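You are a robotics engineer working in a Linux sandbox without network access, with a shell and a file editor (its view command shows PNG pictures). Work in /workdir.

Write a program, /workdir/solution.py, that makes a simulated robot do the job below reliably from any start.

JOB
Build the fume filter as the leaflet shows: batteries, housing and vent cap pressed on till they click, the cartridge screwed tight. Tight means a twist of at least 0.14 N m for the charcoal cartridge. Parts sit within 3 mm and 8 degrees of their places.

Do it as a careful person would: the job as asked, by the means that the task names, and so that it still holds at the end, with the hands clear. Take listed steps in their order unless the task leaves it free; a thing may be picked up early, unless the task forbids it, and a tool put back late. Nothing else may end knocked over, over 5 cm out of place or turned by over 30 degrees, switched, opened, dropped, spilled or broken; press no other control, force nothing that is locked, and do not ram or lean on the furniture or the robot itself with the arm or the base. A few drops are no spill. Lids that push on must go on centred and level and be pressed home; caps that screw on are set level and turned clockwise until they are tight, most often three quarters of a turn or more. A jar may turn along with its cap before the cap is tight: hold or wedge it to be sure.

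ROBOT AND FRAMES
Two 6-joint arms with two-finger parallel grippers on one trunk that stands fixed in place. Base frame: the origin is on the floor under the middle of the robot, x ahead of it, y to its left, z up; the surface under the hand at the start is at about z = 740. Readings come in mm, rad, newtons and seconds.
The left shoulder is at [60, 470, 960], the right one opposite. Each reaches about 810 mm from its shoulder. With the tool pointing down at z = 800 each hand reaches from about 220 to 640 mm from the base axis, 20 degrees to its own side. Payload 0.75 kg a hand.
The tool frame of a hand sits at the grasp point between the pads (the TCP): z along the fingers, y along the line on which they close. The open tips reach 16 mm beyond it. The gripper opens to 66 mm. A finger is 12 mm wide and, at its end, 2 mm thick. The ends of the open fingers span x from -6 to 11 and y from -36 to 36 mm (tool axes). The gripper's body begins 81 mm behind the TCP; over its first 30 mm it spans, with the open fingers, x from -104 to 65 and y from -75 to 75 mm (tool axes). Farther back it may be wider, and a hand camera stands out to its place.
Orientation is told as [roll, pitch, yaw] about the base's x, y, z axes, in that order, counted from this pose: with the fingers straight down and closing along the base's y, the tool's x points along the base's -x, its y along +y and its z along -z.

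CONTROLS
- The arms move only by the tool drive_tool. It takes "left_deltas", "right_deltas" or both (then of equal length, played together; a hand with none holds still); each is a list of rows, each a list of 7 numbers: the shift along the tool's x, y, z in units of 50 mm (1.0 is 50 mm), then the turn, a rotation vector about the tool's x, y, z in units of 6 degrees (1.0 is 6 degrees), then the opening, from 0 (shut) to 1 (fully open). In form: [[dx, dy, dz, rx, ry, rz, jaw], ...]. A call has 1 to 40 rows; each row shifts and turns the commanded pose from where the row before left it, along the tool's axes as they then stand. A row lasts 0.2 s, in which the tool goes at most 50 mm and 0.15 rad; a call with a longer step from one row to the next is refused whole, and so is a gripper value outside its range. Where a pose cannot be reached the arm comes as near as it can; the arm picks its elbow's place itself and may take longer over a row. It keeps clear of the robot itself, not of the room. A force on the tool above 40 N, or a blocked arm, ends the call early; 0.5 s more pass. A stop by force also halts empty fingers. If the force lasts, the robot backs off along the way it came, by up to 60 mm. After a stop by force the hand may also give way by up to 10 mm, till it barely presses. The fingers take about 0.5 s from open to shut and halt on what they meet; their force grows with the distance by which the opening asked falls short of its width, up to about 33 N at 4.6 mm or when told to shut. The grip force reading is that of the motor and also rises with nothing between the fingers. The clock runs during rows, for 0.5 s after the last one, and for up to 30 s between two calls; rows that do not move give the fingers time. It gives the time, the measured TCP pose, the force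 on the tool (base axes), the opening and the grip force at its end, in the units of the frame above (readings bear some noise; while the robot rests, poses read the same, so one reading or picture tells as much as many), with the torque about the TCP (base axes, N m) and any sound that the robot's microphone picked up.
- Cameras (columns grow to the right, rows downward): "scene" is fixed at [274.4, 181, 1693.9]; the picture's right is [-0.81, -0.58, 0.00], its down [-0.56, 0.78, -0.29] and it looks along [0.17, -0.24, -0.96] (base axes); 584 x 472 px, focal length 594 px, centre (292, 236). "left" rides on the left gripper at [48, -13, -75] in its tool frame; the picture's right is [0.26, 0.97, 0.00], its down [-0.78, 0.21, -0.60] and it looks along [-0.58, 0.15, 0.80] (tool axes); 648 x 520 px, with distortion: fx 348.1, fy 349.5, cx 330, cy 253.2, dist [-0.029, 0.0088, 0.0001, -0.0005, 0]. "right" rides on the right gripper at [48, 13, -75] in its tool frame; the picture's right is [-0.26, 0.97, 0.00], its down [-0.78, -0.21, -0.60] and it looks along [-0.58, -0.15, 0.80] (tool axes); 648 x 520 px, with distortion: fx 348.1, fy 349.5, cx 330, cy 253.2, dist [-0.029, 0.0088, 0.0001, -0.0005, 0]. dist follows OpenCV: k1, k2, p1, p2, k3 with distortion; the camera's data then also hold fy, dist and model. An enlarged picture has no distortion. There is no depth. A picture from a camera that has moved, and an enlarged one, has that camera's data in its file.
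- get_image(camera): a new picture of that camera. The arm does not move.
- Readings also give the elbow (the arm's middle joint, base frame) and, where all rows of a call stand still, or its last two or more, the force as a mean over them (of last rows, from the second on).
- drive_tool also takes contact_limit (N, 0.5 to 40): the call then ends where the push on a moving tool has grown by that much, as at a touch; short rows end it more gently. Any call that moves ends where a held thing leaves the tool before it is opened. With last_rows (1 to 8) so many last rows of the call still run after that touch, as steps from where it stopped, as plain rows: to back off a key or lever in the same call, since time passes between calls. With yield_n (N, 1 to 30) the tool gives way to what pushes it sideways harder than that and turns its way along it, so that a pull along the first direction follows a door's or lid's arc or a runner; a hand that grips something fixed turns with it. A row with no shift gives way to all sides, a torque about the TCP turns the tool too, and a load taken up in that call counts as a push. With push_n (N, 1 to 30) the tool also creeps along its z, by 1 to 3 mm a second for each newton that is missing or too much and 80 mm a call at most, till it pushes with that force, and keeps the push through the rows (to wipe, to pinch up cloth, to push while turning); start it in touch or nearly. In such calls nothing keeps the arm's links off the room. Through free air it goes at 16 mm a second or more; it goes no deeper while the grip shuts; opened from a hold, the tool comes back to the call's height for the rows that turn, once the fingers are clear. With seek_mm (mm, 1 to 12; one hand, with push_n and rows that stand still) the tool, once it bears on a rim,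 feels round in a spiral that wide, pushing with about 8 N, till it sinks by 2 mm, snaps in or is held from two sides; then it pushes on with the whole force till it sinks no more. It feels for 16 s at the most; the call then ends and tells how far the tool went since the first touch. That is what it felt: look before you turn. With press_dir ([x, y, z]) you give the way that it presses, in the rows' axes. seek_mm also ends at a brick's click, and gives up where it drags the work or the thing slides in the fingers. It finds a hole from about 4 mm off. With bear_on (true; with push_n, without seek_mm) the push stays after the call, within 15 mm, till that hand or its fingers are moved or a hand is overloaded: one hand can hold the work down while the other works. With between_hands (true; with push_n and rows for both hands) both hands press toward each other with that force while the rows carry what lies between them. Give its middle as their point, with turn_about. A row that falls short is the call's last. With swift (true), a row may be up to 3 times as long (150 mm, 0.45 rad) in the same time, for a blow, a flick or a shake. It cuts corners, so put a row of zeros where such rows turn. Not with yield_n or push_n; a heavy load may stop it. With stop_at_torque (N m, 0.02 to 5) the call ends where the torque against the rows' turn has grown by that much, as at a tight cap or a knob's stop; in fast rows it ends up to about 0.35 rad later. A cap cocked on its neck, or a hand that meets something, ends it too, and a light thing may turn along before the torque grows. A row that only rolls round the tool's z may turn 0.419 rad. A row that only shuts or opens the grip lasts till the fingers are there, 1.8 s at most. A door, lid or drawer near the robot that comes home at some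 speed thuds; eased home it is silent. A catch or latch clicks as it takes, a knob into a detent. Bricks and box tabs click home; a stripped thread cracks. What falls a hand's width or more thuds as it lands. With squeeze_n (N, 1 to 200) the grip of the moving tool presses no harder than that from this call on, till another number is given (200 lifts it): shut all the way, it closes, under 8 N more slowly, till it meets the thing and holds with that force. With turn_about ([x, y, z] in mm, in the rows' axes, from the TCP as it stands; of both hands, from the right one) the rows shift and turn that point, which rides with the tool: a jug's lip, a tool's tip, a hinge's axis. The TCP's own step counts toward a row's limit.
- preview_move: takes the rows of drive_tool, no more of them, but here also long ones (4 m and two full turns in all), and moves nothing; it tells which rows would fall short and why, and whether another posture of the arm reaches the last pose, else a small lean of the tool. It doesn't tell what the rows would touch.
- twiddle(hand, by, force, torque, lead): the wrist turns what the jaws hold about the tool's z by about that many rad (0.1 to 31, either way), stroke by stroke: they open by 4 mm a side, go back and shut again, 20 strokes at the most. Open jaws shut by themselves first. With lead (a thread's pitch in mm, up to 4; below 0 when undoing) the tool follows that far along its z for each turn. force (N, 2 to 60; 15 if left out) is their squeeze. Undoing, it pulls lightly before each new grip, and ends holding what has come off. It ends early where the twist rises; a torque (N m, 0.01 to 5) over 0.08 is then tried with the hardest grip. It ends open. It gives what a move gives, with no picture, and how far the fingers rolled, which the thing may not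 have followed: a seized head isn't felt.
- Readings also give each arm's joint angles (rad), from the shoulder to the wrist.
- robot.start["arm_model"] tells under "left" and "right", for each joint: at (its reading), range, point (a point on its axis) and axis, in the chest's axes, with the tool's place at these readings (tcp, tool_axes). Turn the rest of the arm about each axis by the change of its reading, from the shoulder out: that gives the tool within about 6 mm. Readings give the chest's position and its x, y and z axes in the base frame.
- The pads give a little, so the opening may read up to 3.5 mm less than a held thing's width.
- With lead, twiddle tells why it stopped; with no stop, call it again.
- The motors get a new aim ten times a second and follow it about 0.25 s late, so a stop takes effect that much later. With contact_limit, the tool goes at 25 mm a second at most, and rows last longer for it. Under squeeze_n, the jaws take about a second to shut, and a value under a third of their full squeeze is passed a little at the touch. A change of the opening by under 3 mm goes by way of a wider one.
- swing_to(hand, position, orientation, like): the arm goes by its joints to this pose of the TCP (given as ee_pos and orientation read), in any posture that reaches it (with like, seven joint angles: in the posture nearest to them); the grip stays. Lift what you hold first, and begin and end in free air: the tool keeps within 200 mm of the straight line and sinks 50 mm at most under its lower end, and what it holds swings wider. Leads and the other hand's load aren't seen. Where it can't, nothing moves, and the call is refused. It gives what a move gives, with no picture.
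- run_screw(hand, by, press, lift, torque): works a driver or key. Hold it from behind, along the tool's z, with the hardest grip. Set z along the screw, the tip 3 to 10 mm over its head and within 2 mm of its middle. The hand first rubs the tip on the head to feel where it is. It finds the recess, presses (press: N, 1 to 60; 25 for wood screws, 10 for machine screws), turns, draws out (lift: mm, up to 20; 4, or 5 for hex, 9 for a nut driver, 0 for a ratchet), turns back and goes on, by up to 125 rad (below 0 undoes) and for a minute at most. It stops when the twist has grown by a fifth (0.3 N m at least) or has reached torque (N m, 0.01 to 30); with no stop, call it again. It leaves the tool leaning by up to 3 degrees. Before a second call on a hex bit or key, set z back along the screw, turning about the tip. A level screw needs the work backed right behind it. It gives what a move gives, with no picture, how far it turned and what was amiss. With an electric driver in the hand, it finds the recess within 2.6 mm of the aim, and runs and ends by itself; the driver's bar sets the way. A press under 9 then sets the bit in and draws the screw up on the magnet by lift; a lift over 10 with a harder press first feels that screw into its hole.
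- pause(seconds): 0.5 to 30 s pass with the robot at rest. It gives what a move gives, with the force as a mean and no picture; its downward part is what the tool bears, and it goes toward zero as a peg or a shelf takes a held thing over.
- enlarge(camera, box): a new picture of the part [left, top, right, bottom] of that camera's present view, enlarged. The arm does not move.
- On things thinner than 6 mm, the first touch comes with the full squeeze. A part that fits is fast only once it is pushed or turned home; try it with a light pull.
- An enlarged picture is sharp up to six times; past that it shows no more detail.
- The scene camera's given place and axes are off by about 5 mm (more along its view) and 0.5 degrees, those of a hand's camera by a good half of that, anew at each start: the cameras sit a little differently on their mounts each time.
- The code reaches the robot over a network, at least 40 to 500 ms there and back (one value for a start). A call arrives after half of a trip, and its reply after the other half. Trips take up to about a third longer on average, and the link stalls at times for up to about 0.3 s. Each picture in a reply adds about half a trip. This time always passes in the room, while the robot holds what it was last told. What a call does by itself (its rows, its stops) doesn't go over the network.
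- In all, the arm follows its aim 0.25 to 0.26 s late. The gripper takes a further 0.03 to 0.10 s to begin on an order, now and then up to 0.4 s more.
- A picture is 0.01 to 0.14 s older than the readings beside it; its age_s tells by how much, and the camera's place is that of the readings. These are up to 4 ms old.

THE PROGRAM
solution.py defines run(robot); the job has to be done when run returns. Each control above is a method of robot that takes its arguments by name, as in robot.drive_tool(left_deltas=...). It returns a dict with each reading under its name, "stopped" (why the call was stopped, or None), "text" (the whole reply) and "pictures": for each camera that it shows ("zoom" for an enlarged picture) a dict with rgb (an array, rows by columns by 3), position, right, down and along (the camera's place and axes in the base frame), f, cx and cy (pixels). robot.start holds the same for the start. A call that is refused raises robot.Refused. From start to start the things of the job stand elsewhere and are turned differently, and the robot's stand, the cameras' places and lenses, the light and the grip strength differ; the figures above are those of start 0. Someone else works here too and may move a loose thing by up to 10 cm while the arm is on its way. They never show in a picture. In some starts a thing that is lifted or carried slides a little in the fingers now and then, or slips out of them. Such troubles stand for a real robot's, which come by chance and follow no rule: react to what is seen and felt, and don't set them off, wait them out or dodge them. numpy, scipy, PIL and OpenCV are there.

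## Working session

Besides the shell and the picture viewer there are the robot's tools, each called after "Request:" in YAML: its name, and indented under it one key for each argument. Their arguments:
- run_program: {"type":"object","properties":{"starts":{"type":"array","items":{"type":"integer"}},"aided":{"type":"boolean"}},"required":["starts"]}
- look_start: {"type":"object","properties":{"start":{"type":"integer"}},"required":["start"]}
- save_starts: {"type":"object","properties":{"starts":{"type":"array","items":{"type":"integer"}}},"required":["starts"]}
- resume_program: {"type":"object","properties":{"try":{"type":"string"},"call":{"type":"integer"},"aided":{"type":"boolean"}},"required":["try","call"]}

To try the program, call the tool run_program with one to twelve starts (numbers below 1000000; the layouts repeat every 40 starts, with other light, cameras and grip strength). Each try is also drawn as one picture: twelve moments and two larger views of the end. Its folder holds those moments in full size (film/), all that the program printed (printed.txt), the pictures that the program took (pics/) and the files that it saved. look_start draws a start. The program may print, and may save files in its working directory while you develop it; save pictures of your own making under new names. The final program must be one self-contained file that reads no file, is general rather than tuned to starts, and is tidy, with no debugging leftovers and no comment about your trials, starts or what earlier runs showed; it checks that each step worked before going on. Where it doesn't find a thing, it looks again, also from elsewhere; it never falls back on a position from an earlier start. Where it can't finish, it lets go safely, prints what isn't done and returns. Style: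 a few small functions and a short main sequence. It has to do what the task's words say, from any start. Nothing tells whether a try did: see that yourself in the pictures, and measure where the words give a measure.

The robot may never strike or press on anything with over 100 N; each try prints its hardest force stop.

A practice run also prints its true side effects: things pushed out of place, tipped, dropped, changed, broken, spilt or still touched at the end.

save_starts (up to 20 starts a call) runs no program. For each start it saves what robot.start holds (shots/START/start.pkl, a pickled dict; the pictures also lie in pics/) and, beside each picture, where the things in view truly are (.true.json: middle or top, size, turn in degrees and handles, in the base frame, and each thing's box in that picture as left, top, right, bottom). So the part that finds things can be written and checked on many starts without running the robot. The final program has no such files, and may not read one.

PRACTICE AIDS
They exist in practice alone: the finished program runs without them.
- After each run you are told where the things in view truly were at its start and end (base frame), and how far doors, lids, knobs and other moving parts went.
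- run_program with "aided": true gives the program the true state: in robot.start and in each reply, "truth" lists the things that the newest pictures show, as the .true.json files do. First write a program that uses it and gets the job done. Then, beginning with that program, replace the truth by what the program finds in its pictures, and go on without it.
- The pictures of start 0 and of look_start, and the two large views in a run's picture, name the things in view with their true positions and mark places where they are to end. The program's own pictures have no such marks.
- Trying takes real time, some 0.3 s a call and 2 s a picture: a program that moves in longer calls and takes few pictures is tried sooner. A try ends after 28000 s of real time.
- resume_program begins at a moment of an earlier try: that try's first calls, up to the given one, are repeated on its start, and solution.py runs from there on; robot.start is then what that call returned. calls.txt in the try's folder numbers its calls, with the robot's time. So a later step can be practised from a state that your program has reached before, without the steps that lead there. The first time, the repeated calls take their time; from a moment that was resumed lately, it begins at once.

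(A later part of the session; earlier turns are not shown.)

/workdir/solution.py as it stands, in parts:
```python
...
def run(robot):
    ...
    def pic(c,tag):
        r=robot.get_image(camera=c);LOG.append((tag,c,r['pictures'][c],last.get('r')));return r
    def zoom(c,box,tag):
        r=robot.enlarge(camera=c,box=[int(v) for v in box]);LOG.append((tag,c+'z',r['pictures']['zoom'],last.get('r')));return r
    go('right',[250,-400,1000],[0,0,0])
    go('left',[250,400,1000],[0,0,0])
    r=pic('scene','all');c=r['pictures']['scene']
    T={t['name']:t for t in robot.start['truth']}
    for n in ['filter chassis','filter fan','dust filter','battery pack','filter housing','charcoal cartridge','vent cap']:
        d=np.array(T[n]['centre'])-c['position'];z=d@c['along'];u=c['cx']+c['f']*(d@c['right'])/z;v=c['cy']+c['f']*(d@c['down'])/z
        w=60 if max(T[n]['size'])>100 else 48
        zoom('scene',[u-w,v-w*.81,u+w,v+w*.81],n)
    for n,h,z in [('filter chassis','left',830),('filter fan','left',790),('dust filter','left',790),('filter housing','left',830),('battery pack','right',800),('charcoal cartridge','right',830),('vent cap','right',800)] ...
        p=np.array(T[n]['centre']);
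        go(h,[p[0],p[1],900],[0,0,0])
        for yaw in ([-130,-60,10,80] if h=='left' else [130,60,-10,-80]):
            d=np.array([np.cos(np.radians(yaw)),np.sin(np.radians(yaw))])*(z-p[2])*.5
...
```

View /workdir/tmp/a.png

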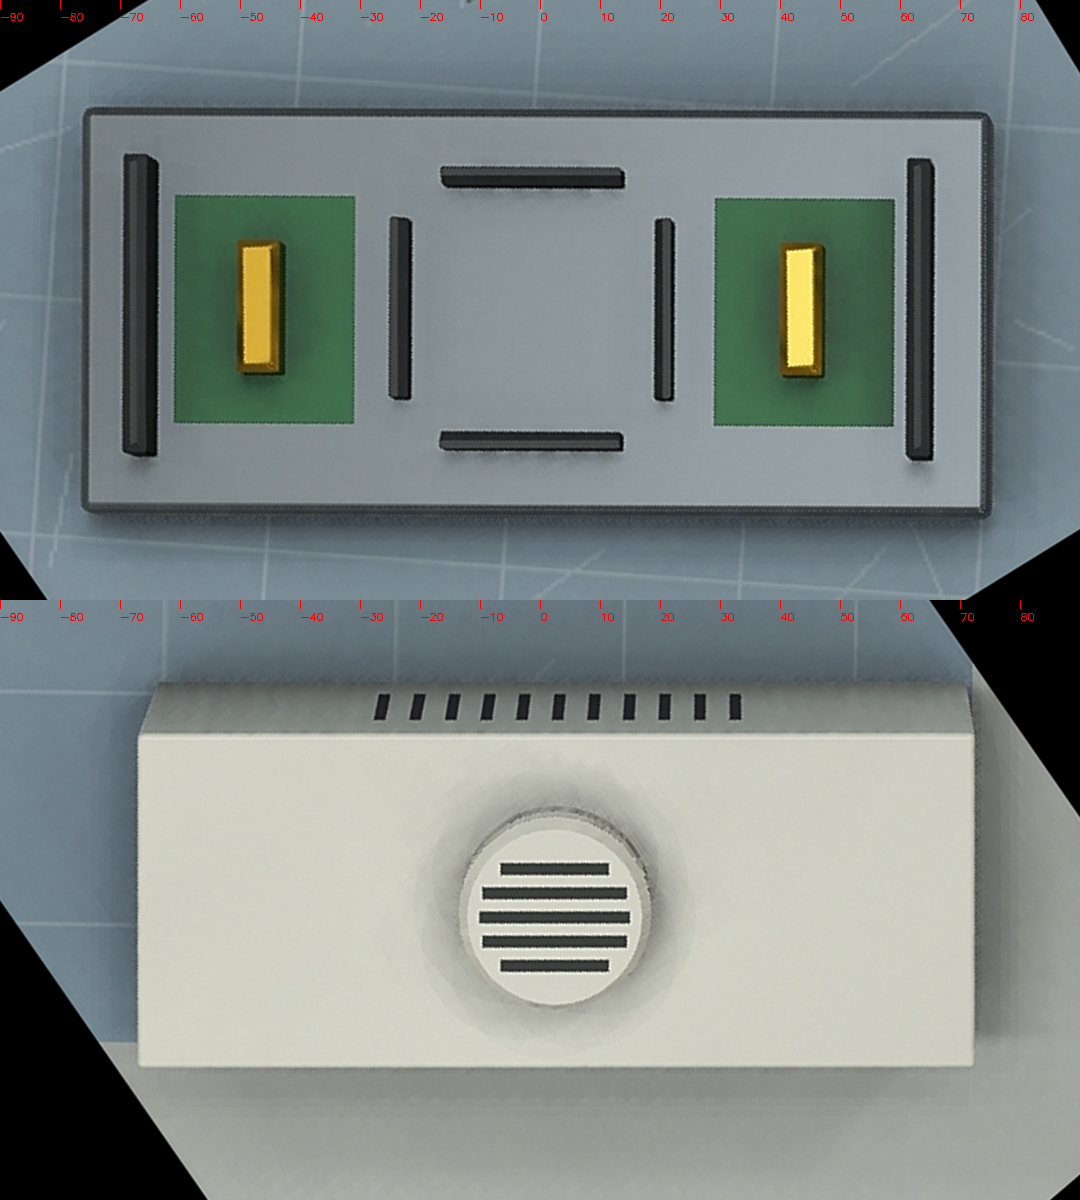

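View /workdir/tmp/b.png

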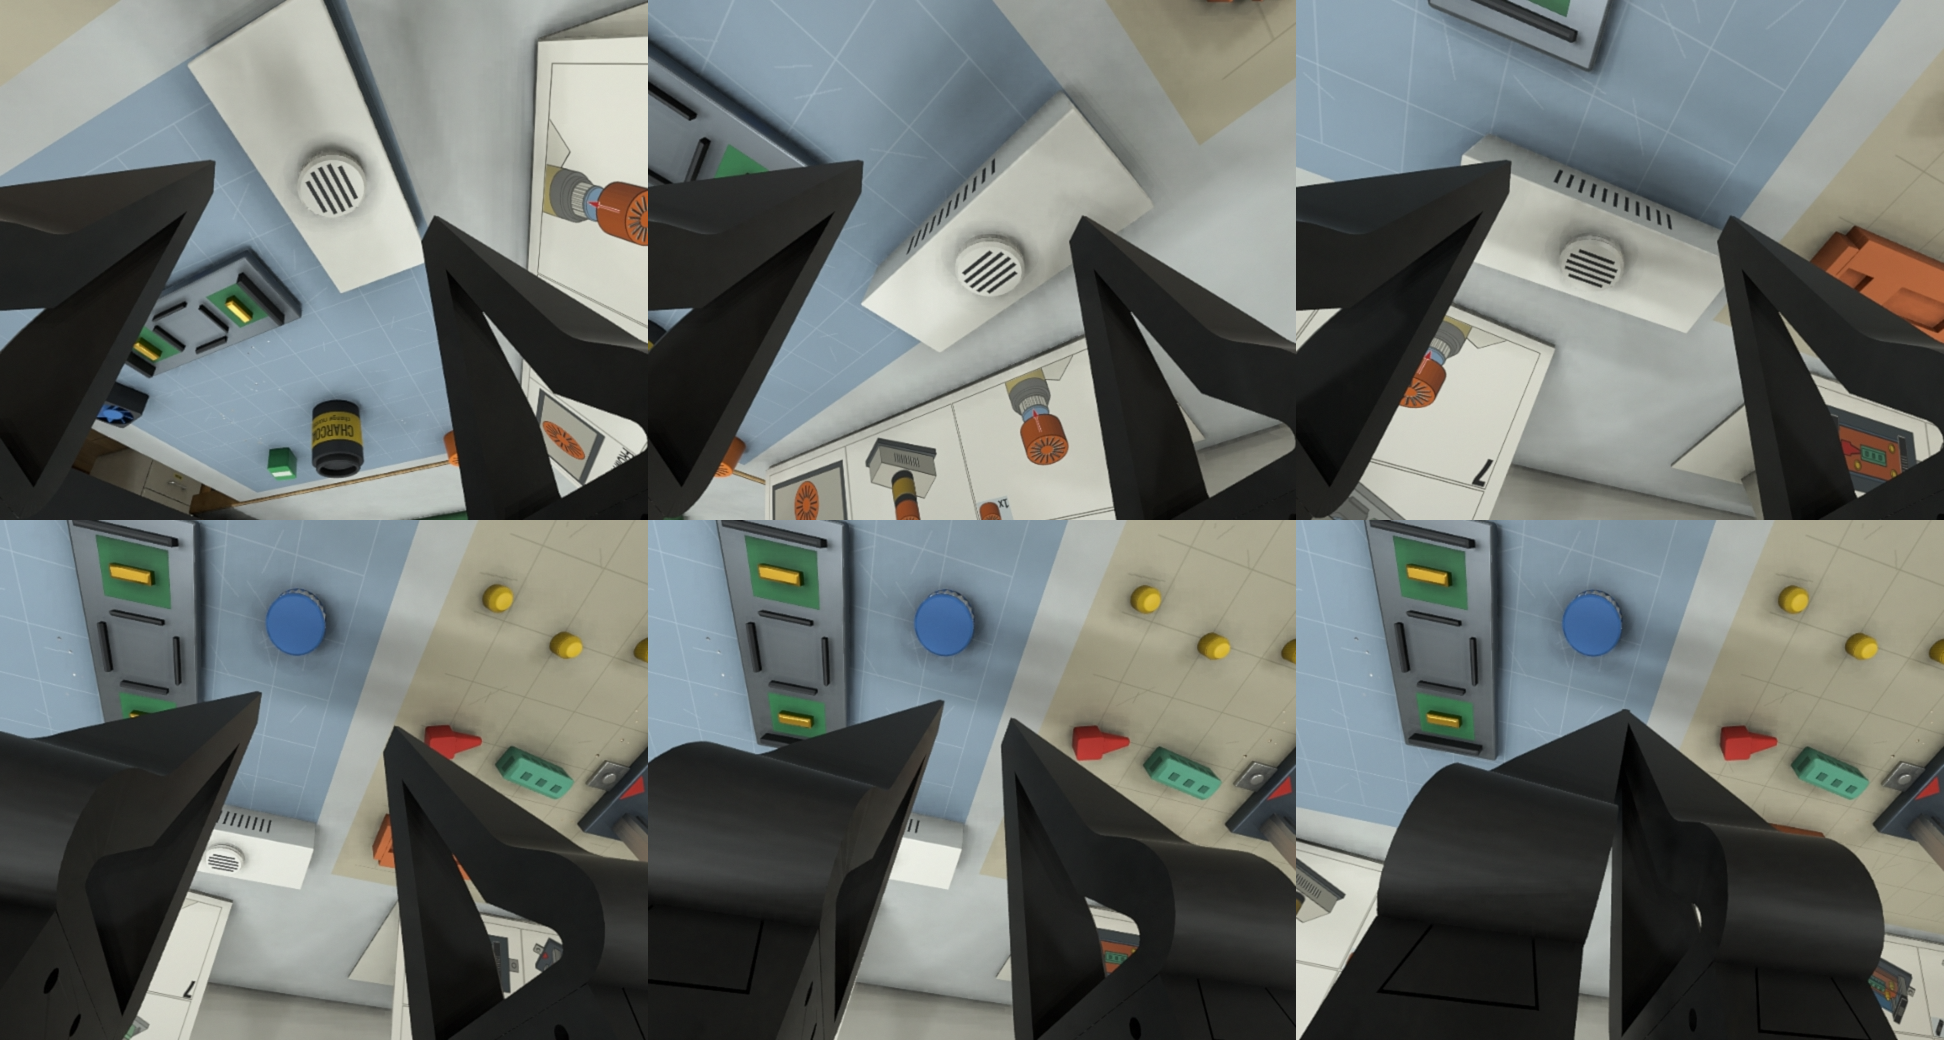

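```bash
cd /workdir; cat > kin0.py <<'EOF'
import numpy as np,pickle
from scipy.spatial.transform import Rotation as Ro
R0=np.diag([-1.,1,-1])
def rot(o): return Ro.from_euler('xyz',o).as_matrix()@R0
J=[0,1,3,4,5,6]
def fk(m,q):
    R=np.eye(3);t=np.zeros(3);ax=[];pt=[]
    for k,j in enumerate(J):
        a=np.array(m['axis'][j]);a/=np.linalg.norm(a);p=np.array(m['point'][j])
        ax.append(R@a);pt.append(R@p+t)
        Q=Ro.from_rotvec(a*(q[k]-m['at'][j])).as_matrix()
        t=R@(p-Q@p)+t;R=R@Q
    p=R@np.array(m['tcp'])+t;T=R@np.array(m['tool_axes']).T
    Jm=np.array([np.r_[np.cross(a,p-c),a] for a,c in zip(ax,pt)]).T
    return p+[0,0,960],T,Jm
def ik(m,p,R,q):
    q=np.array(q,float)
    for _ in range(30):
        a,A,Jm=fk(m,q);e=np.r_[p-a,Ro.from_matrix(R@A.T).as_rotvec()];q+=np.linalg.solve(Jm,e)
    return q
if __name__=='__main__':
    np.set_printoptions(precision=2,suppress=True,linewidth=200)
    st=pickle.load(open('shots/0/start.pkl','rb'));m=st['arm_model']['left']
    L=[r for r in pickle.load(open('runs/003_start0/log.pkl','rb')) if 'clock' in r][1:]
    C=[([250,400,1000],0),([424,88,900],0),([424,88,820],0),([424,88,790],0)]+[([424+i*.5,88,790],0) for i in range(8)]+[([427.5,88+i*.5,790],0) for i in range(8)]+[([427.5,91.5,790+i*.5],0) for i in range(8)]+[([427.5,91.5,793.5-i*.5],0) for i in range(8)]+[([424,88,800],a) for a in (-45,-90,-135,-45,45,90)]
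    E=[];T=[]
    for r,(p,y) in zip(L,C):
        q=np.array(r['left_joint angles'])[J];a,A,Jm=fk(m,q)
        qc=ik(m,np.array(p,float),rot([0,0,np.radians(y)]),q)
        qm=ik(m,np.array(r['left_ee_pos']),rot(r['left_orientation']),q)
        Jm[:3]/=1000
        tau=Jm.T@np.r_[r['left_contact_force'],r['left_wrist_torque']]
        print(a-r['left_ee_pos'],'dq mrad',(qc-qm)*1000,'tau',tau);E.append(qc-qm);T.append(tau)
    E=np.array(E);T=np.array(T)
    for j in range(6): print(j,np.polyfit(E[:,j],T[:,j],1))
    for s in range(3):
        m=pickle.load(open(f'shots/{s}/start.pkl','rb'))['arm_model']['left'];P=np.array(m['point']);print(np.linalg.norm(np.diff(np.vstack([P[[1,3,4,5,6]],m['tcp']]),axis=0),axis=1))
    m=st['arm_model']['left'];print(fk(m,np.zeros(6)))
EOF
python3 kin0.py
```

```text
[ 0.05 -0.27  0.11] dq mrad [ -2.06  -3.73   0.13 -11.73  -1.74   0.93] tau [ 0.06 -0.16 -2.15  0.06 -0.98  0.  ]
[0.09 0.29 0.54] dq mrad [ 7.87  5.09 -5.07 -9.35  0.85  6.66] tau [-0.32  1.36  3.69 -0.1   2.51  0.01]
[ 0.46 -0.04  0.11] dq mrad [ 5.65  5.84 14.01 -8.89 -8.37  5.96] tau [ 0.19 -2.19 -1.79  0.15 -0.43  0.  ]
[ 0.28 -0.18  0.44] dq mrad [ 4.18  6.05 10.31 -9.15 -4.88  5.17] tau [-0.2  -1.59 -1.55 -0.04 -0.49  0.01]
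[ 0.01 -0.08  0.31] dq mrad [ 3.9   5.03  6.78 -7.62 -1.77  4.25] tau [ 0.11 -2.18 -1.85  0.08 -0.5   0.04]
[-0.02  0.06 -0.35] dq mrad [ 3.62  5.32  4.72 -9.24 -1.39  4.66] tau [ 0.1  -1.21 -0.59  0.02  0.11 -0.03]
[-0.43 -0.06 -0.51] dq mrad [  2.95   4.03   3.91 -10.07  -1.4    4.34] tau [-0.01 -0.04  1.25  0.06  1.03  0.  ]
[-0.37 -0.02 -0.11] dq mrad [ 1.6   4.29  1.93 -8.53 -1.11  2.32] tau [-0.01  0.91  2.99  0.04  1.94  0.03]
[-0.49  0.2  -0.64] dq mrad [ 0.79  5.24  0.07 -8.53 -0.19  1.5 ] tau [-0.08  0.57  2.41  0.03  1.65  0.04]
[-0.14 -0.17 -0.14] dq mrad [-0.14  3.29  0.2  -7.79 -0.49 -0.75] tau [0.01 0.86 3.35 0.02 2.25 0.03]
[-0.44 -0.07 -0.24] dq mrad [-0.55  3.68 -0.21 -7.78 -0.48 -1.17] tau [ 0.35  1.17  3.56  0.12  2.31 -0.  ]
[-0.31 -0.11  0.03] dq mrad [-0.83  5.15 -3.1  -9.33  2.38 -0.77] tau [0.2  1.25 3.31 0.07 2.08 0.02]
[-0.28  0.12 -0.07] dq mrad [-0.83  4.82 -2.1  -9.32  1.7  -0.77] tau [ 0.25  1.03  2.95  0.09  1.88 -0.01]
[ 0.33  0.25 -0.49] dq mrad [-1.48  3.4   0.33 -9.32  0.7  -1.43] tau [0.6  0.35 1.64 0.23 1.13 0.04]
[ 0.33  0.25 -0.39] dq mrad [-2.14  1.98  2.74 -9.33 -0.3  -2.08] tau [ 0.14 -1.44 -0.95  0.09 -0.14  0.  ]
[-0.13  0.53 -0.73] dq mrad [-3.05 -0.11  6.12 -7.79 -3.04 -1.67] tau [ 0.23 -1.04 -0.85  0.12 -0.28  0.02]
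[ 0.13  0.66 -0.73] dq mrad [-2.24 -1.05  7.98 -7.79 -3.96 -0.86] tau [ 0.3  -0.41 -0.24  0.18 -0.04  0.04]
[ 0.13  0.46 -0.53] dq mrad [-2.64 -2.13  9.35 -7.8  -4.26 -1.24] tau [-0.13 -1.07 -1.05  0.02 -0.4   0.03]
[ 0.13  0.26 -0.33] dq mrad [-2.49 -4.17 12.6  -9.4  -6.87 -0.41] tau [ 0.17 -0.49 -0.75  0.09 -0.35  0.03]
[ 0.06  0.07 -0.18] dq mrad [-2.77 -5.22  9.11 -9.47 -5.15 -0.63] tau [ 0.29 -2.12 -2.64  0.15 -1.15  0.01]
[ 0.16 -0.13  0.12] dq mrad [-2.91 -5.49  8.53 -8.7  -5.02 -1.09] tau [ 0.24 -1.18 -1.93  0.12 -0.93  0.03]
[-0.3   0.14 -0.31] dq mrad [-2.64 -6.01  7.32 -8.71 -3.29 -0.82] tau [ 0.45 -0.47 -0.5   0.24 -0.19  0.06]
[-0.13  0.08 -0.08] dq mrad [ -2.25  -6.97   5.47 -10.31  -1.88   0.29] tau [ 0.12 -1.69 -2.5   0.11 -1.26  0.03]
[-0.03 -0.12  0.12] dq mrad [-2.65 -8.42  5.7  -8.76 -2.1  -0.79] tau [ 0.71 -1.85 -2.57  0.3  -1.25  0.  ]
[-0.21 -0.12 -0.32] dq mrad [-2.38 -8.94  4.49 -8.76 -0.37 -0.52] tau [ 0.52 -0.1  -0.4   0.21 -0.29  0.02]
[-0.49  0.06 -0.32] dq mrad [-2.25 -9.52  3.78 -8.78  0.94 -2.38] tau [ 0.42  0.49  0.5   0.14  0.15 -0.  ]
[-0.59  0.06 -0.32] dq mrad [ -2.11 -10.6    4.04  -8.78   1.76  -2.24] tau [-0.04  0.07 -0.29  0.03 -0.38  0.03]
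[-0.59  0.06 -0.32] dq mrad [ -2.11 -11.44   3.83  -8.78   2.81  -2.24] tau [-0.16 -0.12 -0.38  0.01 -0.36  0.04]
[-0.59  0.06 -0.32] dq mrad [ -2.11 -11.44   3.83  -8.78   2.81  -2.24] tau [-0.27 -0.3  -0.27 -0.07 -0.2   0.04]
[0.63 0.31 0.22] dq mrad [ -2.11 -10.6    4.04  -8.78   1.76  -2.24] tau [ 0.17  0.75  0.32  0.07 -0.14  0.02]
[0.63 0.21 0.22] dq mrad [-1.98 -9.51  3.76 -8.78  0.95 -2.11] tau [ 0.11  0.3   0.18  0.07 -0.06  0.01]
[0.53 0.11 0.12] dq mrad [-1.71 -8.49  3.99 -8.77 -0.3  -1.85] tau [ 0.3  -0.31 -0.17  0.11 -0.09  0.04]
[0.53 0.11 0.12] dq mrad [-1.71 -7.64  4.19 -8.77 -1.35 -1.85] tau [ 0.3  -0.25 -0.15  0.12 -0.04 -0.  ]
[ 0.07  0.49 -0.32] dq mrad [-1.58 -6.72  3.86 -8.77 -1.95 -1.71] tau [ 0.08 -0.27 -0.32  0.05 -0.13  0.02]
[-0.03  0.39 -0.32] dq mrad [-1.04 -6.34  4.98 -9.57 -4.14 -0.83] tau [ 0.18  0.21 -0.2   0.09 -0.15  0.03]
[ 0.07  0.39 -0.22] dq mrad [-1.18 -5.43  4.66 -9.57 -4.74 -0.96] tau [-0.65 -0.3  -0.59 -0.17 -0.25  0.03]
[0.16 0.04 0.04] dq mrad [  1.4  -22.06  -0.82  -5.42  -2.97  -8.7 ] tau [0.19 1.39 1.16 0.17 0.38 0.06]
[-0.22 -0.14 -0.34] dq mrad [  0.53 -21.38   1.28  -4.69  -0.29  -8.34] tau [-0.22 -0.19 -2.37  0.01 -1.73  0.05]
[-0.02 -0.16  0.21] dq mrad [  0.46 -20.65   1.7   -7.22  -1.89   1.45] tau [-0.04  0.77  0.47 -0.09  0.14  0.  ]
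[-0.08 -0.17  0.05] dq mrad [  0.09 -20.18   6.37  -3.68  -5.14   7.24] tau [-0.1   0.07 -0.71  0.06 -0.51  0.05]
[-0.33  0.1   0.27] dq mrad [ -0.06 -19.68   6.51  -4.79  -5.76   7.42] tau [-0.63  0.31 -0.75 -0.15 -0.66  0.02]
[-0.41 -0.14 -0.38] dq mrad [ -0.   -18.59   4.8   -5.69  -1.    13.2 ] tau [-0.15 -0.94 -3.03 -0.11 -2.01 -0.04]
0 [-38.34   0.07]
1 [-14.15  -0.31]
2 [-317.42    1.24]
3 [-13.43  -0.05]
4 [153.25   0.31]
5 [-2.49  0.02]
[305.82 200.01 100.02 104.71  95.01]
[305.82 200.05  99.94 104.71  95.01]
[305.84 199.93 100.03 104.81  94.91]
(array([ 119.47,  469.99, 1759.73]), array([[ 1.,  0., -0.],
       [-0.,  1.,  0.],
       [ 0., -0.,  1.]]), array([[ -0.01, 799.73, 499.75,  -0.01, 199.72,  -0.03],
       [-59.47,   0.03,   0.02,  -0.04,  -0.  ,   0.06],
       [ -0.  , -59.47,   0.04,  -0.  ,   0.03,  -0.  ],
       [  0.  ,  -0.  ,  -0.  ,   0.  ,   0.  ,   0.  ],
       [  0.  ,   1.  ,   1.  ,   0.  ,   1.  ,  -0.  ],
       [ -1.  ,   0.  ,  -0.  ,  -1.  ,   0.  ,  -1.  ]]))
```

```bash
cd /workdir; python3 - <<'EOF'
import pickle,numpy as np,cv2
from kin0 import *
out=[]
for h in ('left','right'):
    acc=0
    for s in range(20):
        st=pickle.load(open(f'shots/{s}/start.pkl','rb'));c=st['pictures'][h]
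        acc=acc+(c['rgb'].max(2)<70)/20
        R=rot(st[h+'_orientation']);
        if s<4: print(h,(R.T@(c['position']-st[h+'_ee_pos'])).round(1),(R.T@c['right']).round(4),(R.T@c['along']).round(4))
    out.append((acc*255).astype('u1'))
out=cv2.cvtColor(np.hstack(out),cv2.COLOR_GRAY2RGB)
ims=[pickle.load(open(f'shots/{s}/start.pkl','rb'))['pictures']['left']['rgb'] for s in (1,2,4,7,9,13,16,19)]
g=np.vstack([np.hstack(ims[:4]),np.hstack(ims[4:])]);g=cv2.resize(g,(1296,520),interpolation=cv2.INTER_AREA)
cv2.imwrite('tmp/a.png',np.vstack([out,g])[...,::-1])
EOF
```

```text
left [ 47.8 -12.8 -75.1] [ 0.2569  0.9664 -0.0016] [-0.5768  0.1546  0.8021]
left [ 48.4 -12.6 -75. ] [2.551e-01 9.670e-01 5.000e-04] [-0.5781  0.1521  0.8016]
left [ 48.5 -13.  -75. ] [2.543e-01 9.671e-01 4.000e-04] [-0.5756  0.1509  0.8037]
left [ 48.3 -13.  -75. ] [ 0.2558  0.9667 -0.0014] [-0.5766  0.1538  0.8024]
right [ 48.3  13.7 -75.4] [-0.2551  0.9669 -0.0015] [-0.5771 -0.1511  0.8026]
right [ 49.1  13.1 -75. ] [-2.568e-01  9.664e-01  7.000e-04] [-0.5767 -0.1538  0.8023]
right [ 48.7  12.  -75.2] [-2.588e-01  9.659e-01  1.000e-04] [-0.5751 -0.1542  0.8034]
right [ 49.1  12.  -75.1] [-0.2562  0.9666 -0.0012] [-0.5773 -0.152   0.8022]
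```

View /workdir/tmp/a.png

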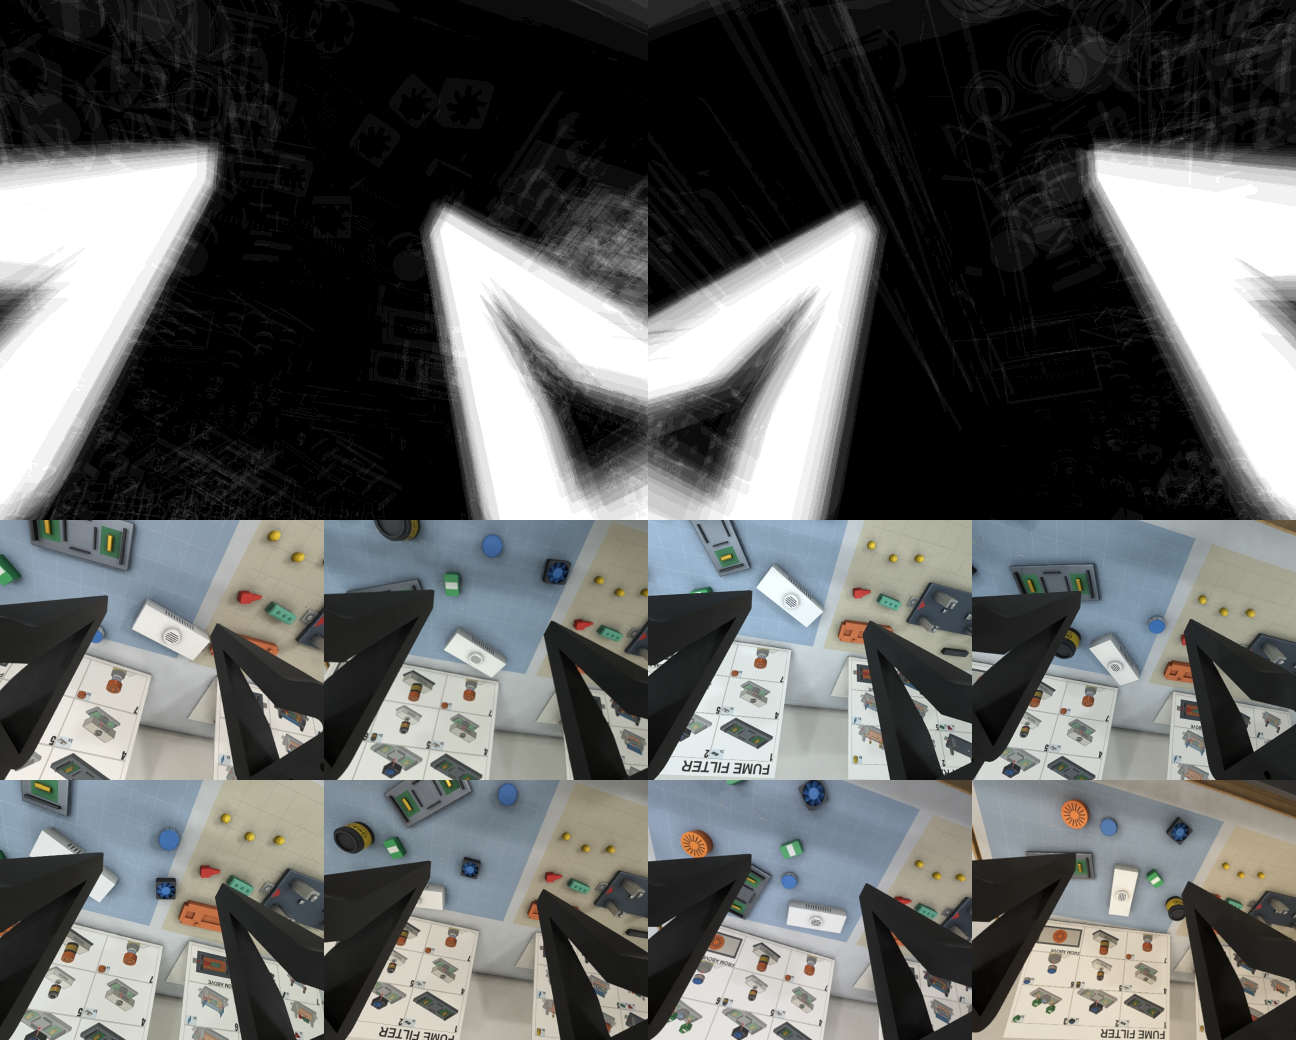

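```bash
mkdir -p /workdir/src; cd /workdir; cat > src/a_geom.py <<'EOF'
"""Builds the fume filter: fan, batteries, housing, cartridge, dust filter and vent cap.

The scene camera maps the parts. Every grasp and every placement is then steered by the hand's
camera, which fits the outlines of known shapes. Lengths are in mm; poses are 4 x 4 matrices.
"""
import itertools

import cv2
import numpy as np
from scipy.spatial import ConvexHull
from scipy.spatial.transform import Rotation

TABLE = 740.0
HANDS = ("left", "right")
DOWN = np.diag([-1.0, 1.0, -1.0])
deg = np.radians


class Trouble(Exception):
    """A step did not go as it should."""


# ---------------------------------------------------------------- poses

def pose(place=(0, 0, 0), axes=np.eye(3)):
    T = np.eye(4)
    T[:3, :3], T[:3, 3] = axes, place
    return T


def turn(vector):
    return Rotation.from_rotvec(vector).as_matrix()


def turn_of(axes):
    return Rotation.from_matrix(axes[:3, :3]).as_rotvec()


def shift(x=0, y=0, z=0):
    return pose((x, y, z))


def spin(angle):
    return pose(axes=turn((0, 0, angle)))


def flat(x, y, yaw, z=TABLE):
    return shift(x, y, z) @ spin(yaw)


def inv(T):
    return pose(-T[:3, :3].T @ T[:3, 3], T[:3, :3].T)


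def apply(T, points):
    return np.asarray(points) @ T[:3, :3].T + T[:3, 3]


def twist(T):
    return np.r_[T[:3, 3], turn_of(T)]


def untwist(v):
    return pose(v[:3], turn(v[3:]))


def yaw_of(T):
    return np.arctan2(T[1, 0] - T[0, 1], T[0, 0] + T[1, 1])


def tilt_of(T):
    return np.arccos(np.clip(T[2, 2], -1, 1))


def wrap(angle, period=2 * np.pi):
    return (angle + period / 2) % period - period / 2


def norm(v):
    return np.linalg.norm(v, axis=-1)


def between(A, B, share):
    return pose(A[:3, 3] + share * (B[:3, 3] - A[:3, 3]), A[:3, :3] @ turn(share * turn_of(inv(A) @ B)))


# ---------------------------------------------------------------- shapes

# What a piece has more of than its surroundings, as weights on log red, green and blue.
DARK, LIGHT = (-0.33, -0.33, -0.33), (0.6, 0.4, 0.0)
GREEN, BLUE, WARM, GOLD = (-0.9, 1.4, -0.5), (-1.0, 0.0, 1.0), (0.8, 0.0, -0.8), (0.9, -0.2, -0.5)
PALE, COOL, PLAIN = (0.6, -0.2, 0.3), (-0.7, -0.4, 0.4), (0.0, 0.0, 0.0)


class Piece:
    """A convex piece of a thing. Its outline is looked for by its tint; a solid one hides others."""

    def __init__(self, points, tint=PLAIN, solid=True):
        self.points, self.tint, self.solid = np.asarray(points, float), np.array(tint), solid
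        hull = ConvexHull(self.points)
        self.planes = np.unique(hull.equations.round(5), axis=0)
        face = np.repeat(np.arange(len(hull.simplices)), 3)
        other = hull.neighbors.ravel()
        ends = np.stack([np.roll(hull.simplices, k, 1).ravel() for k in (1, 2)], 1)
        self.ends = ends[face < other]
        self.faces = hull.equations[face[face < other]], hull.equations[other[face < other]]

    def outline(self, eye, spacing):
        """Points along the outline as seen from the eye, each with the way that is outward."""
        front = [f[:, :3] @ eye + f[:, 3] > 0 for f in self.faces]
        ends = self.ends[front[0] != front[1]]
        a, b = self.points[ends[:, 0]], self.points[ends[:, 1]]
        run = np.r_[0, np.cumsum(norm(b - a))]
        at = np.arange(spacing / 2, run[-1], spacing)
        k = np.searchsorted(run, at) - 1
        share = (at - run[k]) / (run[k + 1] - run[k])
        points = a[k] + share[:, None] * (b - a)[k]
        out = np.cross(points - eye, (b - a)[k])
        out *= (np.sign(np.sum(out * (points - self.points.mean(0)), 1)) / norm(out))[:, None]
        return points, out, (b - a)[k] / norm(b - a)[k, None], (ends[k], share)

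    def hides(self, eye, points, margin):
        start = self.planes[:, :3] @ eye + self.planes[:, 3] - margin
        rate = (points - eye) @ self.planes[:, :3].T
        t = -start / np.where(np.abs(rate) < 1e-9, 1e-9, rate)
        enter = np.where(rate <= -1e-9, t, 0).max(1).clip(0)
        return enter < np.where(rate > -1e-9, t, 1).min(1).clip(None, 1)


def oblong(sx, sy, z, corner=0.0):
    arcs = [(0.0,)] * 4 if not corner else [deg(90 * k + np.array([0, 22.5, 45, 67.5, 90])) for k in range(4)]
    return [(i * (sx / 2 - corner) + corner * np.cos(a), j * (sy / 2 - corner) + corner * np.sin(a), z)
            for (i, j), arc in zip(((1, 1), (-1, 1), (-1, -1), (1, -1)), arcs) for a in arc]


def ring(radius, z):
    return [(radius * np.cos(a), radius * np.sin(a), z) for a in deg(np.arange(0, 360, 10))]


def block(sx, sy, z0, z1, tint=PLAIN, at=np.eye(4), bevel=0.0, corner=0.0):
    points = oblong(sx, sy, z0, corner) + oblong(sx, sy, z1 - bevel, corner)
    if bevel:
        points += oblong(sx - 2 * bevel, sy - 2 * bevel, z1, corner)
    return Piece(apply(at, points), tint)


def drum(radius, z0, z1, tint=PLAIN, bevel=0.0):
    return Piece(ring(radius, z0) + ring(radius, z1 - bevel) + (ring(radius - bevel, z1) if bevel else []), tint)


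def patch(sx, sy, tint, at):
    return Piece(apply(at, oblong(sx, sy, 0) + oblong(sx, sy, 0.05)), tint, solid=False)


def disc(radius, z, tint):
    return Piece(ring(radius, z) + ring(radius, z + 0.05), tint, solid=False)
EOF
cat > src/c_see.py <<'EOF'


# ---------------------------------------------------------------- fitting outlines to a picture

class View:
    """A picture with its lens and the pose that was given for its camera."""

    def __init__(self, picture):
        self.rgb = np.asarray(picture["rgb"], np.float32)
        self.focal = np.array([picture["f"], picture.get("fy", picture["f"])])
        self.centre = np.array([picture["cx"], picture["cy"]])
        self.bend = picture["dist"][:2] if "dist" in picture else (0, 0)
        axes = np.array([picture[k] for k in ("right", "down", "along")]).T
        self.pose = pose(picture["position"], Rotation.from_matrix(axes).as_matrix())
        self.size = np.array(self.rgb.shape[1::-1])
        self.smooth = cv2.GaussianBlur(self.rgb, (0, 0), 0.7)

    def project(self, points):
        xy = points[..., :2] / np.maximum(points[..., 2:], 1.0)
        r2 = np.minimum(np.sum(xy ** 2, -1, keepdims=True), 2.5)
        return xy * (1 + self.bend[0] * r2 + self.bend[1] * r2 ** 2) * self.focal + self.centre - 0.5

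    def shows(self, pixels, border=4):
        return np.all((pixels > border) & (pixels < self.size - 1 - border), -1)

    def ground(self, pixel, z):
        ray = self.pose[:3, :3] @ np.r_[(np.asarray(pixel) + 0.5 - self.centre) / self.focal, 1]
        return self.pose[:3, 3] + ray * (z - self.pose[2, 3]) / ray[2]

    def sample(self, image, pixels):
        pixels = pixels.astype(np.float32)
        return cv2.remap(image, pixels[..., 0], pixels[..., 1], cv2.INTER_LINEAR, borderMode=cv2.BORDER_REPLICATE)


class Outline:
    """The parts of a thing's outlines that a view shows when the thing is at T in the camera's frame."""

    def __init__(self, view, pieces, T, blockers=(), gap=4.0):
        eye = inv(T)[:3, 3]
        spacing = gap * max(norm(eye), 40) / view.focal[0]
        drawn = [p for p in pieces if p.tint.any()]
        found = [p.outline(eye, spacing) for p in drawn]
        points, out, along = (np.vstack([f[k] for f in found]) for k in range(3))
        which = np.concatenate([np.full(len(f[0]), k) for k, f in enumerate(found)])
        seen = apply(T, points)
        keep = view.shows(view.project(seen)) & (seen[:, 2] > 5)
        for piece in pieces:
            if piece.solid:
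                keep[keep] = ~piece.hides(eye, points[keep], -0.15)
        for others, U, margin in blockers:
            local = apply(inv(U), seen)
            for piece in others:
                if piece.solid:
                    keep[keep] = ~piece.hides(inv(U)[:3, 3], local[keep], margin)
        self.points, self.which = points[keep], which[keep]
        self.tints = np.array([p.tint for p in drawn], np.float32)[self.which]
        self.pixels = view.project(seen[keep])
        tangent = view.project(apply(T, self.points + 0.05 * along[keep])) - self.pixels
        outward = view.project(apply(T, self.points + 0.05 * out[keep])) - self.pixels
        normal = tangent[:, ::-1] * (1, -1)
        self.normals = normal * (np.sign(np.sum(normal * outward, 1)) / (norm(normal) + 1e-12))[:, None]
        self.debug = drawn, np.vstack([f[3][0] for f in found])[keep], np.concatenate([f[3][1] for f in found])[keep]


def edges(view, outline, reach):
    """For each outline point: offsets along its normal at which there are edges, and how well each fits its tint."""
    steps = np.arange(-reach - 2.5, reach + 2.6, 0.5)
    line = outline.pixels[:, None] + steps[:, None] * outline.normals[:, None]
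    side = (outline.normals[:, ::-1] * (1, -1))[:, None]
    colour = sum(view.sample(view.smooth, line + k * side) for k in (-1, 0, 1)) / 3
    slope = norm(colour[:, 2:] - colour[:, :-2])
    before, here, after = slope[:, 3:-5], slope[:, 4:-4], slope[:, 5:-3]
    level = np.einsum("nsc,nc->ns", np.log(colour + 15), outline.tints)
    contrast = level[:, 2:-8] - level[:, 8:-2]
    peak = (here > before) & (here >= after) & (here > 1.5) & (contrast > 0.04)
    offsets = steps[5:-5] + 0.25 * (before - after) / np.minimum(before - 2 * here + after, -1e-6)
    return np.where(peak, offsets, 0), np.where(peak, np.minimum(contrast / 0.2, 1), 0)


def match(view, outline, reach):
    """The offset of the likeliest edge at each outline point, and its weight."""
    offsets, quality = edges(view, outline, reach)
    best = np.argmax(quality * np.exp(-(offsets / reach) ** 2), 1)[:, None]
    return np.take_along_axis(offsets, best, 1)[:, 0], np.take_along_axis(quality, best, 1)[:, 0]


def leverage(view, outline, T):
    """How far each outline point moves along its normal when the thing shifts or turns in its own frame."""
    moved = [view.project(apply(T @ untwist(v), outline.points)) for v in np.eye(6) * 1e-3]
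    return np.stack([np.sum((m - outline.pixels) * outline.normals, 1) for m in moved], 1) * 1e3


def support(view, outline):
    """The share of the outline that lies on fitting edges."""
    if len(outline.points) < 12:
        return 0.0
    offsets, quality = match(view, outline, 2.0)
    return float(np.mean(np.sqrt(quality) * (np.abs(offsets) < 1.3)))


def refine(view, pieces, T, prior, spread, blockers=(), reaches=(10, 7, 5, 3, 2, 2)):
    """Move a thing from T onto the edges; `spread` tells how far it may lie from `prior`, in its own axes."""
    stiff = np.diag(1 / np.asarray(spread, float) ** 2) if np.ndim(spread) == 1 else np.linalg.inv(spread)
    for reach in reaches:
        outline = Outline(view, pieces, T, blockers)
        if len(outline.points) < 12:
            return T, 0.0
        offsets, quality = match(view, outline, reach)
        J, step, away = leverage(view, outline, T), np.zeros(6), twist(inv(prior) @ T)
        for scale in reach * np.array([1.0, 0.6, 0.4, 0.3]):
            w = quality / (1 + ((offsets - J @ step) / scale) ** 2) ** 2 / (1 + reach / 2) ** 2
            step = np.linalg.solve(J.T @ (J * w[:, None]) + stiff, J.T @ (w * offsets) - stiff @ away)
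        T = T @ untwist(step)
    return T, support(view, Outline(view, pieces, T, blockers))


def slide(view, pieces, T, reach, blockers=(), count=1):
    """Poses like T, slid across the picture by up to `reach` pixels to where the outline fits best."""
    outline = Outline(view, pieces, T, blockers, gap=7.0)
    if len(outline.points) < 8:
        return []
    level = cv2.GaussianBlur(np.log(view.rgb + 15), (0, 0), 2.5)
    slopes = np.dstack([cv2.Sobel(level, cv2.CV_32F, *k) / 8 for k in ((1, 0), (0, 1))])
    slopes = np.pad(slopes, ((reach, reach), (reach, reach), (0, 0)))
    weights = -np.hstack([outline.tints * outline.normals[:, k:k + 1] for k in (0, 1)]).astype(np.float32)
    score = 0
    for (u, v), w in zip(np.rint(outline.pixels).astype(int), weights):
        score = score + np.clip(slopes[v:v + 2 * reach + 1:2, u:u + 2 * reach + 1:2] @ w, -0.01, 0.035)
    middle, found = apply(T, outline.points.mean(0)), []
    for _ in range(count):
        v, u = np.unravel_index(np.argmax(score), score.shape)
        moved = middle + np.r_[(2 * np.array([u, v]) - reach) / view.focal * middle[2], 0]
        found.append((score[v, u] / len(weights), shift(*(moved - middle)) @ T))
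        score[max(v - 4, 0):v + 5, max(u - 4, 0):u + 5] = -np.inf
    return found
EOF
cat > dimfit.py <<'EOF'
import pickle,sys
exec(open('src/a_geom.py').read());exec(open('src/c_see.py').read())
np.set_printoptions(precision=2,suppress=True,linewidth=200)
SIDE=pose(axes=turn((np.pi/2,0,0)))
def chassis(h=10,px=30,py=38,gx=7,gy=22,gh=17,gb=1.5,gp=45,rp=22,rw=3,rl=30,rh=16,rb=1,bp=65.5,bw=4,bl=50,bh=21,bb=1.4,pp=45):
    P=[block(152,68,0,h,bevel=1)]
    for k in (0,1):
        S=spin(k*np.pi)
        P+=[patch(px,py,GREEN,S@shift(pp,0,h+.1)),block(gx,gy,h,gh,GOLD,S@shift(gp),gb),block(bw,bl,h,bh,DARK,S@shift(bp),bb)]
    return P+[block(rw,rl,h,rh,DARK,spin(k*np.pi/2)@shift(rp),rb) for k in range(4)]
def fan(c=3,hub=8.2,hz=19,hole=18,h=20): return [block(40,40,0,h,DARK,corner=c),disc(hole,h,DARK)],[disc(hub,hz,BLUE)]
def battery(c=3,b=.6,lx=23,ly=12,h=22,sx=26): return [block(sx,40,0,h,GREEN,bevel=b,corner=c),patch(lx,ly,PALE,shift(z=h))]
def housing(h=30,nh=40,sw=2,l0=25,l1=24,l2=18,sp=4,vz=16,vl=14,vp=6,vw=2,wy=56):
    P=[block(140,wy,0,h,LIGHT),drum(16,h,nh-.2,bevel=1.2)]
    P+=[patch(l,sw,DARK,shift(0,sp*k,nh)) for k,l in zip(range(-2,3),(l2,l1,l0,l1,l2))]
    return P+[patch(vw,vl,DARK,spin(a)@shift(vp*k,-wy/2,vz)@SIDE) for k in range(-5,6) for a in (0,np.pi)]
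def cartridge(r=25,h=49,b=.8,z0=12,z1=34,lr=21.5,lh=57): return [drum(r,0,h,DARK,b),drum(lr,h,lh,DARK,1),disc(r+.05,z0,WARM),disc(r+.05,z1,COOL)]
def dust(r=17,z=18,b=.5,h=20): return [drum(r,z,h,BLUE,b),drum(r-.3,2,z),drum(r,0,2,BLUE)]
def cap(r=25,h=25,b=.6,sp=14.5,sl=13,sw=2): return [drum(r,0,h,WARM,b)]+[patch(sl,sw,DARK,spin(k*np.pi/8)@shift(sp,0,h)) for k in range(16)]
_f=fan
def fan(c=3,hub=8.2,hz=20.05,hole=18,h=20): return [block(40,40,0,h,DARK,corner=c),disc(hub,hz,(0,.3,.5))]
import inspect
def defaults(f): return {k:v.default for k,v in inspect.signature(f).parameters.items()}
def fingers_mask(view):
    return None
def draw(view,pieces,T,blockers=(),s=2,half=130):
    o=Outline(view,pieces,T,blockers,gap=2.5)
    if not len(o.points): return np.zeros((2*half*s,2*half*s,3),'u1')
    c=o.pixels.mean(0);off,q=match(view,o,2)
    M=np.array([[s,0,(half-c[0])*s],[0,s,(half-c[1])*s]])
    im=cv2.warpAffine(view.rgb.astype('u1'),M,(2*half*s,2*half*s),flags=cv2.INTER_CUBIC)
    for p,f,w in zip(o.pixels,off,q):
        u=M@np.r_[p,1];cv2.circle(im,tuple(np.rint(u).astype(int)),1,(0,255,255) if w>0 and abs(f)<1.3 else (255,0,0),-1)
    return im
def bundle(f,views,Ts,priors,free,blk,it=8,par=None,sig=2.):
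    par=par or defaults(f);p0=dict(par)
    for k in range(it):
        P=f(**par);dP=[f(**{**par,n:par[n]+.01}) for n in free]
        H=np.eye(len(free))/sig**2;g=np.array([(p0[n]-par[n])/sig**2 for n in free]);res=[]
        for i,v in enumerate(views):
            Ts[i],sc=refine(v,P,Ts[i],priors[i][0],priors[i][1],blk[i],reaches=(4,3,2))
            o=Outline(v,P,Ts[i],blk[i],gap=2);reach=6 if k<3 else 3
            if len(o.points)<12: continue
            off,q=match(v,o,reach);J=leverage(v,o,Ts[i]);dr,ends,sh=o.debug
            A=[]
            for D in dP:
                D=[p for p in D if p.tint.any()]
                pts=np.array([D[w].points[e[0]]*(1-s)+D[w].points[e[1]]*s for w,e,s in zip(o.which,ends,sh)])
                A.append(np.sum((v.project(apply(Ts[i],pts))-o.pixels)*o.normals,1)/.01)
            A=np.array(A).T;w=q/(1+(off/(reach*.4))**2)**2
            Hj=J.T@(J*w[:,None])+np.diag(1/np.array(priors[i][1])**2);B=A.T@(J*w[:,None]);Ki=B@np.linalg.inv(Hj)
            H+=A.T@(A*w[:,None])-Ki@B.T;g+=A.T@(w*off)-Ki@(J.T@(w*off));res.append(sc)
        d=np.linalg.solve(H,g)
        for n,x in zip(free,d): par[n]+=x
    print(f.__name__,{n:(round(par[n],2),round(s,2)) for n,s in zip(free,np.sqrt(np.diag(np.linalg.inv(H))).tolist())}.__repr__().replace('np.float64',''),np.array(res))
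    return par
if __name__=='__main__':
    L=pickle.load(open('runs/004_start0/log.pkl','rb'))
    W={'filter chassis':(chassis,flat(424,88,deg(-176)),'h px py gx gy gh gb rp rw rl rh rb bp bw bl bh bb pp'),'filter fan':(fan,flat(285,28,deg(108)),'c hub hz h'),'dust filter':(dust,flat(381,178,0),'z h'),'battery pack':(battery,flat(431,-168,deg(161)),'c b lx ly h sx'),'filter housing':(housing,flat(572,159,deg(91)),'h nh sw l0 l1 l2 sp vz vl vp vw wy'),'charcoal cartridge':(cartridge,flat(457,-100,0),'h z0 z1 lr lh'),'vent cap':(cap,flat(567,-230,deg(59)),'h b sp sl sw')}
    rows=[]
    for n,(f,T,free) in W.items():
        views=[];Ts=[];pri=[];blk=[];G=[]
        for l in L:
            if l[0]!=n: continue
            v=View(l[2]);G0=inv(v.pose)@T;sp=[20,20,20,.08,.08,.08] if l[1]!='scenez' else [20,20,8,.01,.01,.05]
            c=slide(v,f(),G0,70,count=3)
            U,sc=max((refine(v,f(),x[1],G0,sp) for x in c),key=lambda x:x[1])
            views.append(v);Ts.append(U);pri.append((G0,sp));blk.append(());G.append(G0)
        par=bundle(f,views,Ts,pri,free.split(),blk)
        for v,U,G0 in zip(views,Ts,G):
            E=v.pose@U@inv(T);print('    ',(v.pose@U)[:3,3]-T[:3,3],np.degrees(turn_of(E)))
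        rows.append(np.hstack([cv2.resize(draw(v,f(**par),U,half=(200 if f in (chassis,housing) else 110)),(380,380),interpolation=cv2.INTER_AREA) for v,U in zip(views,Ts)][:4]))
    cv2.imwrite('tmp/a.png',np.vstack(rows[:4])[...,::-1]);cv2.imwrite('tmp/b.png',np.vstack(rows[4:])[...,::-1])
EOF
time python3 dimfit.py
```

```text
chassis {'h': ((10.16), 1.24), 'px': ((30.04), 0.04), 'py': ((38.06), 0.05), 'gx': ((6.71), 0.06), 'gy': ((21.78), 0.07), 'gh': ((17.18), 1.54), 'gb': ((1.32), 1.54), 'rp': ((21.99), 0.02), 'rw': ((2.81), 0.03), 'rl': ((29.68), 0.07), 'rh': ((15.95), 1.54), 'rb': ((1.04), 1.54), 'bp': ((64.72), 0.04), 'bw': ((3.83), 0.04), 'bl': ((49.09), 0.08), 'bh': ((20.78), 1.54), 'bb': ((1.62), 1.54), 'pp': ((45.0), 0.03)} [1.   0.88 0.87 0.98 0.84]
     [ 3.98 -1.33 -4.36] [ 0.13 -0.11 -0.28]
     [-1.58  4.5  -2.1 ] [ 1.89  0.1  -0.81]
     [ 3.37  2.93 -1.98] [ 2.05 -0.18 -0.87]
     [ 7.37  7.61 -0.45] [ 2.07 -0.03 -0.87]
     [ 4.68 11.7   0.98] [ 2.33  0.   -0.7 ]
fan {'c': ((3.22), 0.11), 'hub': ((8.2), 2.0), 'hz': ((20.05), 2.0), 'h': ((18.73), 0.22)} [1. 1. 1. 1. 1.]
     [ 3.64 -0.9  -1.28] [-0.03 -0.18 -0.14]
     [ 0.29  4.85 -0.03] [ 1.84 -0.59 -0.84]
     [ 4.78  2.72 -0.73] [ 1.97 -0.38 -1.07]
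     [8.66 7.06 0.61] [ 1.89  0.05 -0.98]
     [ 5.71 11.16  1.14] [ 1.64 -0.28 -0.68]
dust {'z': ((16.75), 0.52), 'h': ((18.86), 0.26)} [0.92 0.86 0.84 0.88 0.86]
     [ 3.67 -1.22 -5.11] [ 0.05 -0.05 -0.12]
     [-2.45  2.86 -1.33] [1.92 0.03 0.09]
     [ 2.33  0.99 -1.93] [2.15 0.38 0.09]
     [ 5.89  5.48 -1.23] [1.89 0.81 0.08]
     [ 3.38 10.39 -0.36] [1.57 0.19 0.04]
battery {'c': ((3.38), 0.13), 'b': ((0.67), 0.15), 'lx': ((21.99), 0.09), 'ly': ((12.02), 0.06), 'h': ((21.58), 0.22), 'sx': ((26.11), 0.07)} [1.   1.   0.96 0.97 0.99]
     [ 3.92 -0.64 -1.77] [ 0.03 -0.21  0.18]
     [-3.65  8.22  3.79] [ 0.86  1.48 -1.66]
     [3.92 5.79 3.3 ] [ 1.15  1.22 -1.86]
     [ 4.14 -1.57  2.51] [ 0.72  0.51 -1.87]
     [-3.47 -4.28  2.88] [ 0.69  1.11 -1.71]
housing {'h': ((30.32), 0.16), 'nh': ((38.93), 0.18), 'sw': ((1.91), 0.03), 'l0': ((25.01), 0.19), 'l1': ((24.0), 0.14), 'l2': ((17.97), 0.14), 'sp': ((4.01), 0.01), 'vz': ((14.98), 0.18), 'vl': ((14.92), 0.24), 'vp': ((6.01), 0.0), 'vw': ((1.94), 0.03), 'wy': ((55.85), 0.05)} [0.88 0.79 0.9  0.88 0.94]
     [ 4.13 -0.49 -4.  ] [-0.03  0.17  0.01]
     [-2.58  3.45 -0.85] [ 2.22  0.49 -0.15]
     [ 1.95  1.57 -1.91] [ 2.31  0.45 -0.35]
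     [ 5.32  6.34 -0.42] [ 2.23  0.59 -0.33]
     [ 3.5  10.6   0.79] [2.14 0.62 0.05]
cartridge {'h': ((50.01), 0.29), 'z0': ((11.63), 0.15), 'z1': ((38.49), 0.29), 'lr': ((21.14), 0.04), 'lh': ((56.14), 0.3)} [0.88 0.74 0.76 0.75 0.75]
     [ 3.15  0.01 -0.23] [-0.26 -0.41  0.03]
     [-5.1   9.28  3.94] [0.96 1.5  0.03]
     [3.29 6.39 3.23] [1.2  0.89 0.25]
     [ 2.81 -1.55  2.98] [0.79 0.69 0.2 ]
     [-4.6  -4.65  3.34] [0.27 0.88 0.45]
cap {'h': ((24.91), 0.11), 'b': ((0.12), 0.07), 'sp': ((14.53), 0.03), 'sl': ((13.01), 0.04), 'sw': ((1.96), 0.02)} [0.99 0.99 0.99 1.   1.  ]
     [ 4.7  -1.59 -4.38] [-0.02 -0.21  0.2 ]
     [-4.07  8.4   2.15] [ 1.11  1.32 -1.66]
     [4.29 5.66 1.4 ] [ 1.18  0.89 -1.79]
     [ 4.15 -2.28  0.79] [ 0.92  0.65 -1.8 ]
     [-3.35 -4.84  1.26] [ 0.52  0.8  -1.69]
real	0m12.274s
user	0m12.146s
sys	0m0.339s
```

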